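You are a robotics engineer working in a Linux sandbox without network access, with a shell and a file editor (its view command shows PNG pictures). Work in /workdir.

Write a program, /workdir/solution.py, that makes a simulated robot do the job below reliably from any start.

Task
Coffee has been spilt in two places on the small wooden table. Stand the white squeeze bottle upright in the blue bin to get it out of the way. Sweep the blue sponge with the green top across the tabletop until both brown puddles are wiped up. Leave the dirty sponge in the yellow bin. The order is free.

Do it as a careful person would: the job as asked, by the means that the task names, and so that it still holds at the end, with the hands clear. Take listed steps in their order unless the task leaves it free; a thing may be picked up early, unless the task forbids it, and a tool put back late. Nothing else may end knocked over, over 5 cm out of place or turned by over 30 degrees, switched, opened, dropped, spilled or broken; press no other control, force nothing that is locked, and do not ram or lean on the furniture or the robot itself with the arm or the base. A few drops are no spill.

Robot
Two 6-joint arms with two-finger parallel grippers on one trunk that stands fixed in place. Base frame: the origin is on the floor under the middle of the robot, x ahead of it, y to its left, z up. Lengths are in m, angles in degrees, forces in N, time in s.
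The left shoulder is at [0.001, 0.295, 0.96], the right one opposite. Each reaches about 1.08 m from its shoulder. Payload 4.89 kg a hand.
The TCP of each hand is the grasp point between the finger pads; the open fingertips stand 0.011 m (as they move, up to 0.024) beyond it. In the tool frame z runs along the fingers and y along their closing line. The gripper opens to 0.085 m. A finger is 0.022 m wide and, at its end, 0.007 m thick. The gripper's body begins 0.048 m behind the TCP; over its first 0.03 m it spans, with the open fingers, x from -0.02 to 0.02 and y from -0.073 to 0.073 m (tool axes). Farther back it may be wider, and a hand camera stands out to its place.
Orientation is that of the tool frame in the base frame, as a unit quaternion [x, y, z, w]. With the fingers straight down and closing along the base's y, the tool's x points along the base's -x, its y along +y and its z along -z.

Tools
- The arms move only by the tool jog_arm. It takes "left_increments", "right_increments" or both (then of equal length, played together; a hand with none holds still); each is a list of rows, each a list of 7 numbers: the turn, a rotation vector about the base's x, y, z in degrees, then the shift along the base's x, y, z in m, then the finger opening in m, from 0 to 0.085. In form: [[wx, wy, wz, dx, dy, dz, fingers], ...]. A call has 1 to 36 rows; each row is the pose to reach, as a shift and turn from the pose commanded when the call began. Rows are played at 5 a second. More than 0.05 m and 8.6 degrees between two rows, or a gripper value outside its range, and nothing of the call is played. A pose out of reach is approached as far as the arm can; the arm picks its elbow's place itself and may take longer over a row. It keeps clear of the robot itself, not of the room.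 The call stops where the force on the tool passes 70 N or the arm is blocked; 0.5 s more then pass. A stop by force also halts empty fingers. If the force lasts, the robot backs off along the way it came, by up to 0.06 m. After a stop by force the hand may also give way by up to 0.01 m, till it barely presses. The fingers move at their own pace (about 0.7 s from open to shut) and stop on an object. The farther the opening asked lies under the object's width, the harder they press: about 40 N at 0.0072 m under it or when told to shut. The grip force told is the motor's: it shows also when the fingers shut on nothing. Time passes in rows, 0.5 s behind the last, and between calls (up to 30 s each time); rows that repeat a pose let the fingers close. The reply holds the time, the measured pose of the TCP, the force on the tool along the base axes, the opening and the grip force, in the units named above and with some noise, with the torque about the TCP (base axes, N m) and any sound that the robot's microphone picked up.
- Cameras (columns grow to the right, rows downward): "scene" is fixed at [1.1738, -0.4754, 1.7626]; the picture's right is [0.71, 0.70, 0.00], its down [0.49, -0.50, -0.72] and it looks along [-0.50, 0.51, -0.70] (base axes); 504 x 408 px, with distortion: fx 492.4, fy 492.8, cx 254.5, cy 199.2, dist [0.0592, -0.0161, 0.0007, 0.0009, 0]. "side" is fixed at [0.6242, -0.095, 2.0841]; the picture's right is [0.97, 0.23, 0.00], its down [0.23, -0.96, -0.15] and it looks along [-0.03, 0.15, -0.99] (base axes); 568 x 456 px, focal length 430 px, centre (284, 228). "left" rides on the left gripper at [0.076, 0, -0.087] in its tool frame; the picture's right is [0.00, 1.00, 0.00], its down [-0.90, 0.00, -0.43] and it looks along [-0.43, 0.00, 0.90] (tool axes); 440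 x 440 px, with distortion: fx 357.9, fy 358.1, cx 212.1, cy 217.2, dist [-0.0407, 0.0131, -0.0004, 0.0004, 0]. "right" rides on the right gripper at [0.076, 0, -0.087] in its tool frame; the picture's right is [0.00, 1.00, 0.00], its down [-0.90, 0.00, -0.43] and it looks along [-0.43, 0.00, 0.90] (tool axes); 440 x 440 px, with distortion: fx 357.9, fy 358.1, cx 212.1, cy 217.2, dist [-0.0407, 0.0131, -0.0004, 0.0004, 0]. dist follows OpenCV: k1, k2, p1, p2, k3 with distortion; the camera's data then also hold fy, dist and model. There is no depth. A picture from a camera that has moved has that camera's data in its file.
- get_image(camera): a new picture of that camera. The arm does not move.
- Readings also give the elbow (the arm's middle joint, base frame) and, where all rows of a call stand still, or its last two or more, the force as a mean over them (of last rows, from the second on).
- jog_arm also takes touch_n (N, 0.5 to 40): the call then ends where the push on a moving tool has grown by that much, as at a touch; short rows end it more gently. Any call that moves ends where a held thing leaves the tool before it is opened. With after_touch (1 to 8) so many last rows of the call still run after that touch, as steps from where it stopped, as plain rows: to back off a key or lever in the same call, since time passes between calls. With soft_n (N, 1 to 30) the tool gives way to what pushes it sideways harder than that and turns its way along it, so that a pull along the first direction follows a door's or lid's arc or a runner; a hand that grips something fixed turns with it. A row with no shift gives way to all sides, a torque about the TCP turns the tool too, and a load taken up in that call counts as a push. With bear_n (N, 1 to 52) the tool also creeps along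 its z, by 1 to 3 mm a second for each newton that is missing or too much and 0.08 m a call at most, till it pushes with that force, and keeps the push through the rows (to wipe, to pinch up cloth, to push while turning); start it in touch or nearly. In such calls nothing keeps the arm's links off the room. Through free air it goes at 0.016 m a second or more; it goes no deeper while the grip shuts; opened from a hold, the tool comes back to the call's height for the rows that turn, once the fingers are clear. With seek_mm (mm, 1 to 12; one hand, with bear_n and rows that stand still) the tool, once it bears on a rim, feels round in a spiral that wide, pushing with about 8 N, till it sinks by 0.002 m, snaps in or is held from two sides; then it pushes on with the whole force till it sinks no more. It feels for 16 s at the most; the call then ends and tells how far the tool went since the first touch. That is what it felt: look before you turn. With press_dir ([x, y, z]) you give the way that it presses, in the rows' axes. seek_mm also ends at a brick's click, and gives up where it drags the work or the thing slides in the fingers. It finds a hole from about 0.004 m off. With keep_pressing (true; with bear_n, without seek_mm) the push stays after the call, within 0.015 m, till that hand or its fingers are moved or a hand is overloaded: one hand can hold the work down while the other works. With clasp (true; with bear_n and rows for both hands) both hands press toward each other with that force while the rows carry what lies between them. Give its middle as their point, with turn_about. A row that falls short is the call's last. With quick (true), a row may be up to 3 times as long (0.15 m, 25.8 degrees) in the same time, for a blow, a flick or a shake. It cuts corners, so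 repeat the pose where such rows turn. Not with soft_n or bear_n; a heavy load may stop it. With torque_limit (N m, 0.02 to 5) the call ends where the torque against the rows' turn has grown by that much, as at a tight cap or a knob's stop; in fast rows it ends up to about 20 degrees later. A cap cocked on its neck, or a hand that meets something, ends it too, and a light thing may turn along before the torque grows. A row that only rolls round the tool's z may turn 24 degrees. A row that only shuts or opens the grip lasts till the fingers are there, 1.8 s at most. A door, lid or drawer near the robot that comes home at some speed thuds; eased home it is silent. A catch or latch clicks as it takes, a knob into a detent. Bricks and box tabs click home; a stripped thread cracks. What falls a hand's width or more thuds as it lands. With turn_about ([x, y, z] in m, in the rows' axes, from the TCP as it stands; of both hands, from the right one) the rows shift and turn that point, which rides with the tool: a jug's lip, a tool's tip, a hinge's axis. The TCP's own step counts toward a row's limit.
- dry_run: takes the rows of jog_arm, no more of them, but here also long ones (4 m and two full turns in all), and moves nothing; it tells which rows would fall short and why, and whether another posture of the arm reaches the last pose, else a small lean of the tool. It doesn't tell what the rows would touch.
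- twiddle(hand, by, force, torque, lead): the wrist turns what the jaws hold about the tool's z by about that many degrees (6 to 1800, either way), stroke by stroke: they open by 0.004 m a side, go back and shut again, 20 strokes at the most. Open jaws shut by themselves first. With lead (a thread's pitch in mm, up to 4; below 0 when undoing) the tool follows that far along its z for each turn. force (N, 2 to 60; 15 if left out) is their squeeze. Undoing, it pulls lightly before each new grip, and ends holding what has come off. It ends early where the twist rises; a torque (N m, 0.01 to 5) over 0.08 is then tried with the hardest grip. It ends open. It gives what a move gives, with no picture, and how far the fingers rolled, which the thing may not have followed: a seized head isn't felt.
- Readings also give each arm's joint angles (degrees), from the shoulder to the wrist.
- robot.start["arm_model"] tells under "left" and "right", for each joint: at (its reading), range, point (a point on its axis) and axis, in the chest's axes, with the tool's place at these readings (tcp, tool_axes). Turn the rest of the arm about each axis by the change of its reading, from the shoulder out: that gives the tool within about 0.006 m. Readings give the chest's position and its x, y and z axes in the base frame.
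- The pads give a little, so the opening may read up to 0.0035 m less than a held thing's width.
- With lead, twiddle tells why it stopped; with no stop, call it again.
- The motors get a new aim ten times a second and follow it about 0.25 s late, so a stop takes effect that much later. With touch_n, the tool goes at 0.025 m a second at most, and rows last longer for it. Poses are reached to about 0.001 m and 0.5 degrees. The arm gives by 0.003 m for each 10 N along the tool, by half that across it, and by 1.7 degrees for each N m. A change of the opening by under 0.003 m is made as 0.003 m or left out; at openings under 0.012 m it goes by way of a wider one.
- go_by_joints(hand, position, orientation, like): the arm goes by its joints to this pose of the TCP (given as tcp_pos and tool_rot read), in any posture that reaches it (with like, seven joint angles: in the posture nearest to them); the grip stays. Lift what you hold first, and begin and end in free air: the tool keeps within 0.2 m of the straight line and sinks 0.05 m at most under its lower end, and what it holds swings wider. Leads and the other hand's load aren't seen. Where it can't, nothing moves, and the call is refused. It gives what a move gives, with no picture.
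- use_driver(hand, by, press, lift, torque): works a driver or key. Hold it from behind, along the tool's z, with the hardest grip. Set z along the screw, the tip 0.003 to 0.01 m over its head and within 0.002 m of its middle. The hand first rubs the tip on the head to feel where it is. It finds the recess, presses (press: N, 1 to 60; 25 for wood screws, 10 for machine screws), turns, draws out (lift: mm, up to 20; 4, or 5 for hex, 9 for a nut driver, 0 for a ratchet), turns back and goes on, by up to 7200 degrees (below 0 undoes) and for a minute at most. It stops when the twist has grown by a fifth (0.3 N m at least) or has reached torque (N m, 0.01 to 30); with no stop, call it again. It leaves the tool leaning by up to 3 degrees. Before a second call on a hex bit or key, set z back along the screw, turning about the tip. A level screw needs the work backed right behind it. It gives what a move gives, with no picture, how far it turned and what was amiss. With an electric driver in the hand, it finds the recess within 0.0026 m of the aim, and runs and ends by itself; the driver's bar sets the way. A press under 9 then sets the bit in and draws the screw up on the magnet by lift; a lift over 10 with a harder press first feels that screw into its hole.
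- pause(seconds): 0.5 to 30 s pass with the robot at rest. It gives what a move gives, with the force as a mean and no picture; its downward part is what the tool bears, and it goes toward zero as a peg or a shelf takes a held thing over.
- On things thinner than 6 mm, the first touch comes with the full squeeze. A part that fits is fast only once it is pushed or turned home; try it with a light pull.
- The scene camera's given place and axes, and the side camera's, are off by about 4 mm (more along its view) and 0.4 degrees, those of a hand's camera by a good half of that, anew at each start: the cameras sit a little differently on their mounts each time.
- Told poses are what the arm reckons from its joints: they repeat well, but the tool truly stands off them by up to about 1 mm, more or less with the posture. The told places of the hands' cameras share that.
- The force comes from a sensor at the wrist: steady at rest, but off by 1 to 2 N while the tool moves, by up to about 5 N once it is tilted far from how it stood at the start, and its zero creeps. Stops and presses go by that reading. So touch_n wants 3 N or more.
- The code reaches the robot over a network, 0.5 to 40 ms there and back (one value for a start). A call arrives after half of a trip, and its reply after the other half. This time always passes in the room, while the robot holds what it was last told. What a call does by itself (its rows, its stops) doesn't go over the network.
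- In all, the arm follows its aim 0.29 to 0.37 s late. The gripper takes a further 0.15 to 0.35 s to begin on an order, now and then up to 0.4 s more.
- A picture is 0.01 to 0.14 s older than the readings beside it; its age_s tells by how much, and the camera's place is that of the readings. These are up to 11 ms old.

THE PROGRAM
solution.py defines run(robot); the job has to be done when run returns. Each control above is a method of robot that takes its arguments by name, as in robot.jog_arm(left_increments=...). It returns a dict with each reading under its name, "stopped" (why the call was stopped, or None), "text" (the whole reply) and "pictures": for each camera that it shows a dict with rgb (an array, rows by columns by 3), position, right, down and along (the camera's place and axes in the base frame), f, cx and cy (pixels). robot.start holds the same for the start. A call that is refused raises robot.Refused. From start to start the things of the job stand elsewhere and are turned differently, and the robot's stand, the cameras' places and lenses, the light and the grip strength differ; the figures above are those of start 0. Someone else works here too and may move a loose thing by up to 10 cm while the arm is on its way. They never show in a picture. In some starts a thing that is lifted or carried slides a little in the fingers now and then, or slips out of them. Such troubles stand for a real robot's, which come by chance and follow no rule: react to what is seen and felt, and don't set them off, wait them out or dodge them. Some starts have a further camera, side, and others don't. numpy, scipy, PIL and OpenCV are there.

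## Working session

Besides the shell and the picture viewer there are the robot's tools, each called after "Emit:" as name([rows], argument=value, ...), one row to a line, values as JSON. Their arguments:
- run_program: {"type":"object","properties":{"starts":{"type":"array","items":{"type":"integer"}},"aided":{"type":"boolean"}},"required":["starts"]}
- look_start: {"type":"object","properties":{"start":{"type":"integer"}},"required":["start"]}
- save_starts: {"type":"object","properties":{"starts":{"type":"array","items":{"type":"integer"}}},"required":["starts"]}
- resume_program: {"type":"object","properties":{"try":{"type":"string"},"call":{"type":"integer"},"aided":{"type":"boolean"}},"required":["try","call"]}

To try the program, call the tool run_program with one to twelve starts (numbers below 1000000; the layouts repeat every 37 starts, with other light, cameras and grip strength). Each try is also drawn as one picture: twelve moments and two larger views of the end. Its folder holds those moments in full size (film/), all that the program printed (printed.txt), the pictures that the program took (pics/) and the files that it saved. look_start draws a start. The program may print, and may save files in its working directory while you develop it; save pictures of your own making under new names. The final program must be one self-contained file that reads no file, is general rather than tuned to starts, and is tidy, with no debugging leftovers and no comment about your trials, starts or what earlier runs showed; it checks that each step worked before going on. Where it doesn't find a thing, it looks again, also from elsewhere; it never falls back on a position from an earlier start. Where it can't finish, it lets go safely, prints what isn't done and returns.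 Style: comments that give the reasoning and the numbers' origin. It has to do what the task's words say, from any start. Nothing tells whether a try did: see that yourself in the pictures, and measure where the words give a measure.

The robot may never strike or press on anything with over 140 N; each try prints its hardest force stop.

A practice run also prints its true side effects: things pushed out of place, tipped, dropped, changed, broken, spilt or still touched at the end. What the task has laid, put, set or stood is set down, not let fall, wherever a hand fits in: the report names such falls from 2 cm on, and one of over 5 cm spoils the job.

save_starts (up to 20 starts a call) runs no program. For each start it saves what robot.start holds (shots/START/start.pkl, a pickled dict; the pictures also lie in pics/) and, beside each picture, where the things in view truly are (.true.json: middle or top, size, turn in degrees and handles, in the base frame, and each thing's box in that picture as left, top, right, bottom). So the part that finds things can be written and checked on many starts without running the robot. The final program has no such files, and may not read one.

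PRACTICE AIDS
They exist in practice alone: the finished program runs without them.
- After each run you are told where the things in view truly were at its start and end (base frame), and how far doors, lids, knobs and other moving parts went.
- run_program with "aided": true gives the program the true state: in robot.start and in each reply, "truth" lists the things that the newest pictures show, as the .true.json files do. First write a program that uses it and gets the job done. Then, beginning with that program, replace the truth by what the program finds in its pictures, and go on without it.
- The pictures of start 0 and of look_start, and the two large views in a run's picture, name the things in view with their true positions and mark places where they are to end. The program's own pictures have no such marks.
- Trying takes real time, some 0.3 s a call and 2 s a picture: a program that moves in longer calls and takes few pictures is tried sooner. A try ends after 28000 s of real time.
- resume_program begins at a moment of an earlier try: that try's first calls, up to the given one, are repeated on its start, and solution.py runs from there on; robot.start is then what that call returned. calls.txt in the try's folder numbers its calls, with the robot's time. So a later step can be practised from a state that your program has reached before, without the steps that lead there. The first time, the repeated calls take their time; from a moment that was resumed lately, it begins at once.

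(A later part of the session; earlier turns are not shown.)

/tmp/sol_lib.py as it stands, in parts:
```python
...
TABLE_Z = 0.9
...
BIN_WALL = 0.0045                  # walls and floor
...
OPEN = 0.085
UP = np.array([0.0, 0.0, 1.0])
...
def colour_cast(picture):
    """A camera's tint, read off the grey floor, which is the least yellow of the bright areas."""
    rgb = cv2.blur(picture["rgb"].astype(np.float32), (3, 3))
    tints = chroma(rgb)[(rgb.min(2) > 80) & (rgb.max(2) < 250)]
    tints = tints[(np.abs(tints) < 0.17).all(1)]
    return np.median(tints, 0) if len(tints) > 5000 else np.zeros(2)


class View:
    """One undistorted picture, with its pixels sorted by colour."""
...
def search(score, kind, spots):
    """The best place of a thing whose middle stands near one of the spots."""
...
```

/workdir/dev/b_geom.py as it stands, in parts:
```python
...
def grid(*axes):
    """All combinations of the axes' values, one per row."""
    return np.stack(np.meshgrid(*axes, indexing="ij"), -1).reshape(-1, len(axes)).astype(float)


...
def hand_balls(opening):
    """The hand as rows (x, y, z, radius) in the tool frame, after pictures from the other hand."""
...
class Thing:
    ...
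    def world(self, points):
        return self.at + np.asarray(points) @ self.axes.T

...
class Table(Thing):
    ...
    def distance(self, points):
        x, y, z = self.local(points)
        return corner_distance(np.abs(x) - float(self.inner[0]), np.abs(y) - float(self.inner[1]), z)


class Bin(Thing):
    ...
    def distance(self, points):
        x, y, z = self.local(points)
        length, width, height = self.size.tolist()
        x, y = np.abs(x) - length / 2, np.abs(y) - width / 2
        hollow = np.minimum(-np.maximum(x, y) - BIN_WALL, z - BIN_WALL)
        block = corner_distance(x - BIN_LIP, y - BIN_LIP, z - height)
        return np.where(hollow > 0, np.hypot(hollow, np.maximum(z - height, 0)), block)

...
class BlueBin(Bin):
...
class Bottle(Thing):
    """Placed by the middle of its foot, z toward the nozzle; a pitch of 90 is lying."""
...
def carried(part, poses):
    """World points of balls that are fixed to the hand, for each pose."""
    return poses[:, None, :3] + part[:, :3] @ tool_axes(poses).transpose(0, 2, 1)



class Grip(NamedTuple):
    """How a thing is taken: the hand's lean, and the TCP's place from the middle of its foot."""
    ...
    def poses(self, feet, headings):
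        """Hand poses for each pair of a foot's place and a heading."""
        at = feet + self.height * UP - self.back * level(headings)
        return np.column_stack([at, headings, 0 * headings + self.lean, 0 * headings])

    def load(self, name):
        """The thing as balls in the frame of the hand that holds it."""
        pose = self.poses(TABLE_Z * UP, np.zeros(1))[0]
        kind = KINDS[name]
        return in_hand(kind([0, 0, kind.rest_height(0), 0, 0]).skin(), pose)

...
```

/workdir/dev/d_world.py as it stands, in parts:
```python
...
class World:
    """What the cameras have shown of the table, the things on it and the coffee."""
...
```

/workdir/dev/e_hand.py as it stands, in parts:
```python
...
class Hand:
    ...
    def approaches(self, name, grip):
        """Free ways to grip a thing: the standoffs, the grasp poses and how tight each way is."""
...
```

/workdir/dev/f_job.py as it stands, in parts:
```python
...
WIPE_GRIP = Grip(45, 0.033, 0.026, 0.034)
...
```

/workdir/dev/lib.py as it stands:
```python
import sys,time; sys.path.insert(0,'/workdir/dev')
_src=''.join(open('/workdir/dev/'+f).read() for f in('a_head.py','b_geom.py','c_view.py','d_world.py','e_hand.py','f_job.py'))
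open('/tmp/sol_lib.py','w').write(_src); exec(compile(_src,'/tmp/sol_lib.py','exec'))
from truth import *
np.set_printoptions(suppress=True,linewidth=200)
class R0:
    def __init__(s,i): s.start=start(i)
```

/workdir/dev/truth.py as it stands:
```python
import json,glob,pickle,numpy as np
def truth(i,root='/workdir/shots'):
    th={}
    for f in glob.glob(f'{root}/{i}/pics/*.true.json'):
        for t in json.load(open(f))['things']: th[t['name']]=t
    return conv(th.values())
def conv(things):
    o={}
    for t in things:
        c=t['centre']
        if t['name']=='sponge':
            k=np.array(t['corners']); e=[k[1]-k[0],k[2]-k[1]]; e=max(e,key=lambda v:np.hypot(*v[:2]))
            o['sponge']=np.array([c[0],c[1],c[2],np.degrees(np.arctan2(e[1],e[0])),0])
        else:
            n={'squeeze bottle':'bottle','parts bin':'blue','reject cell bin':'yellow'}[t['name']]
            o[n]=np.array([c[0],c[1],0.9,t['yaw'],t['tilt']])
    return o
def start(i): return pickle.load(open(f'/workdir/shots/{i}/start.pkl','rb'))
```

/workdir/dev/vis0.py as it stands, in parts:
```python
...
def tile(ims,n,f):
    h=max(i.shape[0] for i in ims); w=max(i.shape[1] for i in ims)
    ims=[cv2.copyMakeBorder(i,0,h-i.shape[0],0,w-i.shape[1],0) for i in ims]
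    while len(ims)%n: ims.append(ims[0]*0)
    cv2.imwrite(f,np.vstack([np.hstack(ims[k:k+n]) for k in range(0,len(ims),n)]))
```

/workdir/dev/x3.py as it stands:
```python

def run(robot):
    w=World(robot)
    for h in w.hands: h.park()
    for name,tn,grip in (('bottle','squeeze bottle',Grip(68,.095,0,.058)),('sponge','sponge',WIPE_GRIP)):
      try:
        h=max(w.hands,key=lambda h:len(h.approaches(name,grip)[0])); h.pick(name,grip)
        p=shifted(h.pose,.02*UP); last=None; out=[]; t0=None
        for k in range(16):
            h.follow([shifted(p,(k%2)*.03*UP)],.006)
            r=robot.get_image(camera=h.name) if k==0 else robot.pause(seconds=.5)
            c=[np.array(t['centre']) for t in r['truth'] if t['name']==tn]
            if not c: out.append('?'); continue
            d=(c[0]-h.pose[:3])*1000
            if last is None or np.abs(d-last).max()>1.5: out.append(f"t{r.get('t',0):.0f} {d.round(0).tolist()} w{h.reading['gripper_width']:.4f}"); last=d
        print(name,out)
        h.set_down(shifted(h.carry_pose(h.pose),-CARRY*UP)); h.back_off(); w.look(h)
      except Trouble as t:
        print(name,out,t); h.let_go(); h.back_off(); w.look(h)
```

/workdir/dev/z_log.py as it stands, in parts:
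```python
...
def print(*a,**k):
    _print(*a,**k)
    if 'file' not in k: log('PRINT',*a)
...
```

```bash
cd /workdir/dev && python - <<'E'
from lib import *
bo=Bottle([0,0,TABLE_Z,0,0]); B=BlueBin([0,0,TABLE_Z,0,0])
for op in (OPEN,.078):
  hb=hand_balls(op)
  print('opening',op)
  for lean in (45,50,55,62,68,75,85,-55,-68):
    row=[]
    for h,back in ((.1,0),(.106,0),(.112,0),(.112,.008),(.116,0),(.122,0)):
        g=Grip(lean,h,back,.058); p=g.poses(TABLE_Z*UP,np.zeros(1)); ho=hand_balls(OPEN); own=(bo.distance(carried(ho,p))-ho[:,3]).min()
        o=grid(np.arange(-0.032, 0.033, 0.008), [0], [BIN_WALL],np.arange(0,91,10)); P=g.poses(B.world(o[:,:3]),o[:,3]); gp=(B.distance(carried(hb,P))-hb[:,3]).min(1)
        k=gp.argmax(); row.append(f'{h}/{back}: {own*1000:3.0f} {gp[k]*1000:3.0f}@{o[k,3]:.0f},{o[k,0]*1000:.0f} n{(gp>.005).sum():2d}')
    print(lean,' | '.join(row))
E
```

```text
opening 0.085
45 0.1/0:  -4  12@90,0 n10 | 0.106/0:  -0  17@90,0 n35 | 0.112/0:   1  22@90,0 n49 | 0.112/0.008:   8  18@90,0 n39 | 0.116/0:   4  25@90,0 n49 | 0.122/0:   7  27@80,0 n84
50 0.1/0:  -4   9@90,0 n 9 | 0.106/0:  -0  14@90,0 n28 | 0.112/0:   3  20@90,0 n49 | 0.112/0.008:   7  16@90,-8 n39 | 0.116/0:   3  23@90,0 n49 | 0.122/0:   8  26@90,0 n84
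55 0.1/0:  -1   7@90,0 n 1 | 0.106/0:  -0  11@90,0 n10 | 0.112/0:   3  17@90,0 n47 | 0.112/0.008:   8  13@90,-8 n31 | 0.116/0:   5  20@90,0 n50 | 0.122/0:   7  25@90,0 n83
62 0.1/0:  -1   2@90,0 n 0 | 0.106/0:   1   7@90,0 n 1 | 0.112/0:   4  12@90,0 n10 | 0.112/0.008:   9   8@90,-16 n10 | 0.116/0:   4  15@90,0 n29 | 0.122/0:   8  21@90,0 n83
68 0.1/0:   3  -3@90,0 n 0 | 0.106/0:   3   1@90,0 n 0 | 0.112/0:   5   7@90,0 n 5 | 0.112/0.008:   9   4@90,-16 n 0 | 0.116/0:   7  11@90,-8 n10 | 0.122/0:   8  16@90,-8 n48
75 0.1/0:   7  -3@90,0 n 0 | 0.106/0:   7  -3@90,0 n 0 | 0.112/0:   7   2@90,-16 n 0 | 0.112/0.008:   9  -0@30,-32 n 0 | 0.116/0:   8   5@90,-16 n 0 | 0.122/0:   9  10@90,-16 n45
85 0.1/0:   9  -6@90,-24 n 0 | 0.106/0:   9  -4@90,-24 n 0 | 0.112/0:   9  -3@0,-8 n 0 | 0.112/0.008:   9  -3@0,-32 n 0 | 0.116/0:   9  -1@0,-8 n 0 | 0.122/0:   9   2@0,-16 n 0
-55 0.1/0:  -1   7@90,0 n 1 | 0.106/0:  -0  11@90,0 n10 | 0.112/0:   3  17@90,0 n37 | 0.112/0.008:  -3  17@90,0 n33 | 0.116/0:   5  20@90,0 n40 | 0.122/0:   7  25@90,0 n63
-68 0.1/0:   3  -3@90,0 n 0 | 0.106/0:   3   1@90,0 n 0 | 0.112/0:   5   7@90,0 n 5 | 0.112/0.008:  -1  10@90,0 n14 | 0.116/0:   7  11@90,-8 n10 | 0.122/0:   8  16@90,-8 n59
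opening 0.078
45 0.1/0:  -4  13@90,0 n15 | 0.106/0:  -0  17@90,0 n38 | 0.112/0:   1  22@90,0 n62 | 0.112/0.008:   8  18@90,-8 n50 | 0.116/0:   4  26@90,0 n62 | 0.122/0:   7  29@90,0 n85
50 0.1/0:  -4  11@90,0 n 5 | 0.106/0:  -0  15@90,0 n15 | 0.112/0:   3  20@90,0 n62 | 0.112/0.008:   7  16@90,-8 n50 | 0.116/0:   3  23@90,0 n62 | 0.122/0:   8  29@90,0 n85
55 0.1/0:  -1   7@90,0 n 1 | 0.106/0:  -0  13@90,0 n10 | 0.112/0:   3  17@90,0 n62 | 0.112/0.008:   8  13@90,-8 n51 | 0.116/0:   5  20@90,0 n62 | 0.122/0:   7  25@90,0 n85
62 0.1/0:  -1   3@90,0 n 0 | 0.106/0:   1   7@90,0 n 1 | 0.112/0:   4  12@90,0 n16 | 0.112/0.008:   9   9@90,-16 n11 | 0.116/0:   4  15@90,0 n37 | 0.122/0:   8  21@90,0 n85
68 0.1/0:   3  -3@90,-16 n 0 | 0.106/0:   3   2@90,-8 n 0 | 0.112/0:   5   7@90,0 n 5 | 0.112/0.008:   9   4@90,-24 n 0 | 0.116/0:   7  11@90,0 n16 | 0.122/0:   8  16@90,0 n49
75 0.1/0:   7  -5@90,-16 n 0 | 0.106/0:   7  -4@90,-16 n 0 | 0.112/0:   7   2@90,-8 n 0 | 0.112/0.008:   9   1@0,-16 n 0 | 0.116/0:   8   5@90,-16 n 0 | 0.122/0:   9  10@90,-16 n30
85 0.1/0:   9  -6@20,-24 n 0 | 0.106/0:   9  -6@50,-32 n 0 | 0.112/0:   9  -5@0,-8 n 0 | 0.112/0.008:   9  -5@0,-32 n 0 | 0.116/0:   9  -1@0,-8 n 0 | 0.122/0:   9   3@0,-8 n 0
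-55 0.1/0:  -1   7@90,0 n 1 | 0.106/0:  -0  13@90,0 n10 | 0.112/0:   3  17@90,0 n48 | 0.112/0.008:  -3  17@90,0 n38 | 0.116/0:   5  20@90,0 n48 | 0.122/0:   7  25@90,0 n65
-68 0.1/0:   3  -3@90,-16 n 0 | 0.106/0:   3   2@90,-8 n 0 | 0.112/0:   5   7@90,0 n 5 | 0.112/0.008:  -1  10@90,0 n15 | 0.116/0:   7  11@90,0 n16 | 0.122/0:   8  16@90,0 n60
```

```bash
cd /workdir/dev && python - <<'E'
from lib import *
bo=Bottle([0,0,TABLE_Z,0,0]); B=BlueBin([0,0,TABLE_Z,0,0]); hb=hand_balls(OPEN)
for lean in (40,45,50,55,68):
    row=[]
    for h,back in ((.1,.008),(.106,.008),(.112,.008),(.122,.008)):
        g=Grip(lean,h,back,.058); p=g.poses(TABLE_Z*UP,np.zeros(1)); d=bo.distance(carried(hb,p))[0]-hb[:,3]; own=d.min()
        o=grid(np.arange(-0.032, 0.033, 0.008), [0], [BIN_WALL],np.arange(0,91,10)); P=g.poses(B.world(o[:,:3]),o[:,3]); gp=(B.distance(carried(hb,P))-hb[:,3]).min(1).reshape(9,10).max(0)
        row.append(f'{h}: {own*1000:3.0f} {(gp*1000).round().astype(int)[::3]}')
    print(lean,' | '.join(row))
for i in (0,7,14,20):
    w=World(R0(i)); print([len(h.approaches('bottle',Grip(55,.106,.008,.058))[0]) for h in w.hands],[len(h.approaches('sponge',WIPE_GRIP)[0]) for h in w.hands])
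E
sed -i 's/Grip(68,.095,0,.058)/Grip(55,.106,.008,.058)/; s/^      try:/      out=[]\n      try:/' x3.py; cat a_head.py b_geom.py c_view.py d_world.py e_hand.py f_job.py x3.py > ../solution.py
```

```text
40 0.1:  -2 [-7 -2  6 13] | 0.106:   4 [-7  2 10 17] | 0.112:   6 [-2  2 13 21] | 0.122:   9 [ 6  8 19 26]
45 0.1:   1 [-7 -3  3 10] | 0.106:   2 [-7  2  8 14] | 0.112:   8 [-2  2 13 18] | 0.122:   9 [ 6  8 19 26]
50 0.1:   1 [-7 -4  2  7] | 0.106:   4 [-7  2  6 11] | 0.112:   7 [-2  2 11 16] | 0.122:   9 [ 6  8 18 24]
55 0.1:   2 [-7 -4  1  3] | 0.106:   5 [-7  1  3  8] | 0.112:   8 [-2  3  8 13] | 0.122:   9 [ 6  8 18 21]
68 0.1:   9 [-7 -6 -6 -7] | 0.106:   9 [-7 -3  0 -2] | 0.112:   9 [-2  3  2  4] | 0.122:   9 [ 6  8 10 13]
[74, 84] [0, 3]
[85, 48] [0, 3]
[55, 41] [5, 3]
[46, 71] [3, 0]
```

Emit:
run_program(starts=[0,7,44,37,14,20], aided=true)

```text
start 0: the program ran to its end; ended at 148 s after 94 calls; force stops 0; side effects: bench sponge was laid on the spill, not wiped over it; picture: runs/022_start0/film.png
truly, at the start (base frame, m): squeeze bottle middle [0.41, -0.023, 1.0], turned 88.0 degrees; parts bin middle [0.793, -0.181, 0.955], turned 54.0 degrees; sponge middle [0.517, -0.108, 0.916]; reject cell bin middle [0.997, 0.101, 0.945], turned -161.0 degrees
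truly, at the end (base frame, m): squeeze bottle middle [0.412, -0.021, 1.0], turned 87.0 degrees; parts bin middle [0.793, -0.181, 0.955], turned 54.0 degrees; sponge middle [0.517, -0.106, 0.916]; reject cell bin middle [0.997, 0.101, 0.945], turned -161.0 degrees
bottle ['t0 [-2.0, 6.0, -50.0] w0.0680']
sponge ['t0 [-26.0, 12.0, -25.0] w0.0353']

start 7: the program ran to its end; ended at 161 s after 95 calls; force stops 0; side effects: bench sponge was laid on the spill, not wiped over it; picture: runs/022_start7/film.png
truly, at the start (base frame, m): squeeze bottle middle [0.508, 0.132, 1.0], turned -55.0 degrees; parts bin middle [0.831, -0.06, 0.955], turned 45.0 degrees; sponge middle [0.651, -0.169, 0.916]; reject cell bin middle [1.023, 0.111, 0.945], turned 117.0 degrees
truly, at the end (base frame, m): squeeze bottle middle [0.507, 0.132, 1.0], turned -55.0 degrees; parts bin middle [0.831, -0.06, 0.955], turned 45.0 degrees; sponge middle [0.654, -0.168, 0.916]; reject cell bin middle [1.023, 0.111, 0.945], turned 117.0 degrees
bottle ['t0 [-2.0, -7.0, -7.0] w0.0669']
sponge ['t0 [3.0, 31.0, -25.0] w0.0361']

start 44: the program ran to its end; ended at 160 s after 95 calls; force stops 0; side effects: bench sponge was laid on the spill, not wiped over it; picture: runs/022_start44/film.png
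truly, at the start (base frame, m): squeeze bottle middle [0.508, 0.132, 1.0], turned -55.0 degrees; parts bin middle [0.831, -0.06, 0.955], turned 45.0 degrees; sponge middle [0.651, -0.169, 0.916]; reject cell bin middle [1.023, 0.111, 0.945], turned 117.0 degrees
truly, at the end (base frame, m): squeeze bottle middle [0.507, 0.131, 1.0], turned -55.0 degrees; parts bin middle [0.831, -0.06, 0.955], turned 45.0 degrees; sponge middle [0.65, -0.167, 0.916]; reject cell bin middle [1.023, 0.111, 0.945], turned 117.0 degrees
bottle ['t0 [-1.0, -4.0, -6.0] w0.0668']
sponge ['t0 [2.0, 29.0, -25.0] w0.0356']

start 37: the program ran to its end; ended at 156 s after 94 calls; force stops 0; side effects: bench sponge was laid on the spill, not wiped over it; picture: runs/022_start37/film.png
truly, at the start (base frame, m): squeeze bottle middle [0.41, -0.023, 1.0], turned 88.0 degrees; parts bin middle [0.793, -0.181, 0.955], turned 54.0 degrees; sponge middle [0.517, -0.108, 0.916]; reject cell bin middle [0.997, 0.101, 0.945], turned -161.0 degrees
truly, at the end (base frame, m): squeeze bottle middle [0.41, -0.022, 1.0], turned 87.0 degrees; parts bin middle [0.793, -0.181, 0.955], turned 54.0 degrees; sponge middle [0.516, -0.107, 0.916]; reject cell bin middle [0.997, 0.101, 0.945], turned -161.0 degrees
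bottle ['t0 [-3.0, 8.0, -6.0] w0.0680']
sponge ['t0 [-27.0, 12.0, -24.0] w0.0352']

start 14: the program ran to its end; ended at 158 s after 94 calls; force stops 0; side effects: bench sponge was laid on the spill, not wiped over it; picture: runs/022_start14/film.png
truly, at the start (base frame, m): squeeze bottle middle [0.647, 0.135, 1.0], turned -160.0 degrees; parts bin middle [0.723, -0.162, 0.955], turned -171.0 degrees; sponge middle [0.551, -0.005, 0.916]; reject cell bin middle [1.006, 0.086, 0.945], turned 71.0 degrees
truly, at the end (base frame, m): squeeze bottle middle [0.651, 0.135, 1.0], turned -158.0 degrees; parts bin middle [0.723, -0.162, 0.955], turned -171.0 degrees; sponge middle [0.548, -0.008, 0.916]; reject cell bin middle [1.006, 0.086, 0.945], turned 71.0 degrees
bottle ['t0 [-0.0, -5.0, -6.0] w0.0681']
sponge ['t0 [-30.0, -4.0, -25.0] w0.0359']

start 20: the program ran to its end; ended at 160 s after 95 calls; force stops 0; side effects: bench sponge was laid on the spill, not wiped over it; picture: runs/022_start20/film.png
truly, at the start (base frame, m): squeeze bottle middle [0.525, -0.087, 1.0], turned -65.0 degrees; parts bin middle [0.78, -0.189, 0.955], turned -113.0 degrees; sponge middle [0.622, -0.022, 0.916]; reject cell bin middle [1.034, 0.092, 0.945], turned -67.0 degrees
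truly, at the end (base frame, m): squeeze bottle middle [0.526, -0.086, 1.0], turned -66.0 degrees; parts bin middle [0.78, -0.189, 0.955], turned -113.0 degrees; sponge middle [0.619, -0.022, 0.916]; reject cell bin middle [1.034, 0.092, 0.945], turned -67.0 degrees
bottle ['t0 [-2.0, 12.0, -6.0] w0.0673']
sponge ['t0 [-15.0, -26.0, -25.0] w0.0347']
```

```bash
cd /workdir/runs && for d in 01[0-3]_start*; do [ -f $d/log.txt ] && echo -n "${d#*start}:" && grep -A1 "> set_down" $d/log.txt | grep -v '^--' | awk '{if(NR%2){t=$1}else{printf " %.1f",$1-t}}' && echo -n " | "; done; echo; grep -l SOUND */log.txt; python - <<'E'
import glob,re,sys,cv2,json
sys.path.insert(0,'/workdir/dev'); from vis0 import tile
ims=[]
for r in ('022_start0','022_start37'):
    fs=[f for f in sorted(glob.glob(r+'/pics/*.png')) if re.search('left|right',f)][2:]
    print(fs)
    for f in fs:
        n=int(f.split('/')[-1][:3])
        if not glob.glob(f'{r}/pics/{n-1:03d}_side.png'): ims.append(cv2.imread(f))
tile(ims,4,'/workdir/dev/v.png')
E
```

```text
0: 3.0 | 10: 3.0 | 11: 3.1 | 12: 3.0 | 13: 3.2 | 2: 3.2 3.3 | 3: 2.8 | 5: 3.2 3.2 | 6: 3.1 | 7: 1.1 3.2 3.3 | 8: 3.0 | 9: 3.1 3.3 | 14: 3.2 | 15: 3.3 | 16: 3.3 | 17: 3.0 3.2 | 18: 3.2 3.3 | 19: 3.1 | 20: 3.3 | 21: 3.3 3.1 | 22: 3.1 3.3 | 23: 3.3 | 24: 3.1 | 25: 3.0 | 26: 3.2 | 27: 3.2 | 28: | 29: 3.1 3.2 | 30: 3.2 3.4 | 31: 3.3 | 32: | 33: 3.3 | 34: 3.1 3.2 | 35: 3.3 3.2 | 36: 3.1 | 
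['022_start0/pics/007_right.png', '022_start0/pics/015_right.png', '022_start0/pics/060_right.png', '022_start0/pics/064_right.png', '022_start0/pics/072_right.png', '022_start0/pics/115_right.png']
['022_start37/pics/007_right.png', '022_start37/pics/015_right.png', '022_start37/pics/059_right.png', '022_start37/pics/063_right.png', '022_start37/pics/071_right.png', '022_start37/pics/114_right.png']
```

View /workdir/dev/v.png

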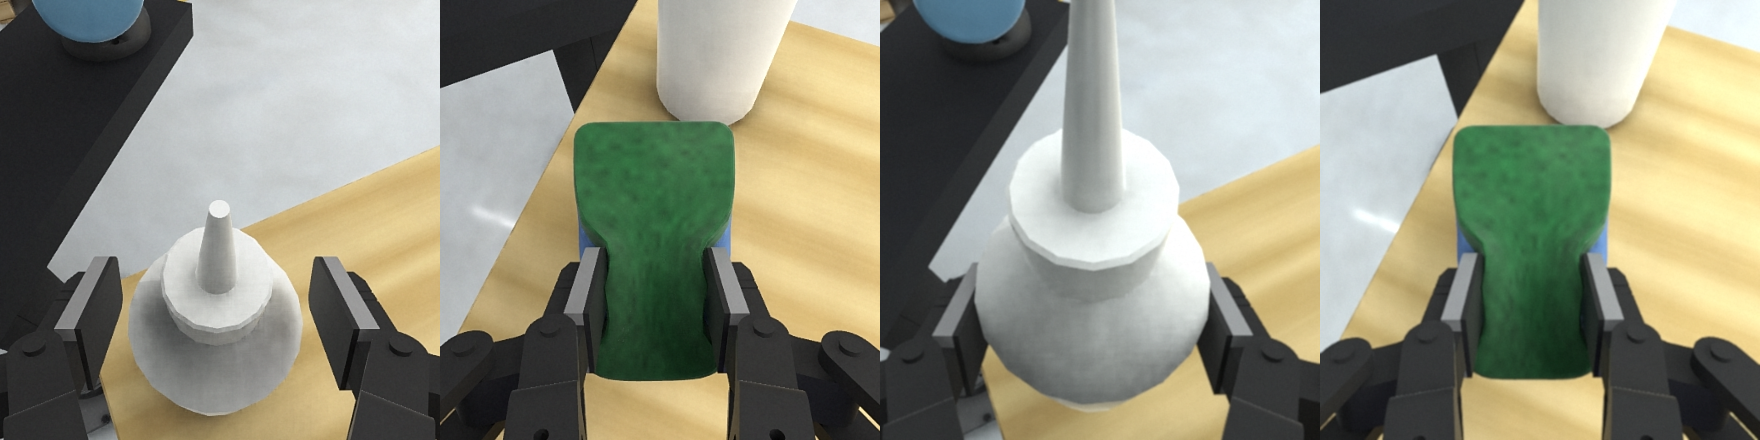

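```bash
cd /workdir/dev && cat > t_sl.py <<'E'
from lib import *
import glob,re,vis0
def V(f,hand,d): return View(vis0.load(f[:-4]),colour_cast(vis0.load(d+'/pics/000_'+hand)))
def back(v): return v.wood|v.blue|v.yellow|v.brown
for d in sorted(glob.glob('/workdir/runs/01[1-3]_start*'),key=lambda d:int(d.split('start')[1])):
    fs=[f for f in sorted(glob.glob(d+'/pics/*.png')) if re.search('left|right',f)][2:]; k=0; load=None; ref=None; out=[]
    for l in open(d+'/log.txt'):
        m=re.search(r'> pick (\w+) (\w+)',l)
        if m: want=m[2]; ref=None
        if 'feel_to' in l and 'False' in l and load is None and 'want' in dir() and want: load=want; want=None
        if 'let_go' in l: load=None
        if 'LOOK' in l and '#0 ' not in l and re.search("left|right",l.split(']')[0]):
            f=fs[k]; k+=1; hand=f[:-4].split('_')[-1]
            if load=='bottle':
                v=V(f,hand,d); m=np.zeros(v.shape,np.uint8); cv2.circle(m,(int(v.centre[0]),335),88,1,-1); cv2.circle(m,(int(v.centre[0]),275),55,1,-1); out.append(f'b{(back(v)&(m>0)).sum()/m.sum():.2f}')
            if load=='sponge':
                v=V(f,hand,d)
                if ref is None: ref=v.green.copy(); ref[:90]=False
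                else: out.append(f's{(back(v)&ref).sum()/ref.sum():.2f}')
    print(d.split('start')[1],*out,end=' | ')
E
python t_sl.py
```

```text
0 b0.00 s0.00 s0.00 | 2 b0.00 s0.00 s0.00 | 3 b0.00 s0.02 s0.01 | 5 b0.00 s0.02 s0.02 | 6 b0.00 s0.01 s0.01 | 7 b0.41 b0.00 s0.01 s0.01 | 8 b0.00 s0.02 s0.00 | 9 b0.00 s0.00 s0.01 | 10 b0.00 s0.00 s0.01 | 11 b0.00 s0.01 s0.02 | 12 b0.00 s0.02 s0.00 | 13 b0.00 s0.00 s0.00 | 14 b0.00 s0.01 s0.01 | 15 b0.00 s0.01 s0.02 | 16 b0.00 s0.01 s0.01 | 17 b0.00 s0.01 s0.00 | 18 b0.00 s0.01 s0.01 | 19 b0.00 s0.01 s0.00 | 20 b0.00 s0.01 s0.00 | 21 b0.00 s0.01 s0.00 | 22 b0.00 s0.00 s0.02 | 23 b0.00 s0.00 s0.01 | 24 b0.00 s0.00 s0.00 | 25 b0.00 s0.00 s0.00 s0.00 | 26 b0.00 s0.00 s0.01 s0.01 s0.01 | 27 b0.00 s0.00 s0.00 | 28 s0.03 s0.02 | 29 b0.00 s0.00 s0.00 | 30 b0.00 s0.00 s0.00 | 31 b0.00 s0.01 s0.01 | 32 | 33 b0.00 s0.00 s0.01 | 34 b0.00 b0.00 s0.00 s0.00 s0.02 | 35 b0.00 s0.00 s0.01 | 36 b0.00 s0.00 s0.00 | 
```

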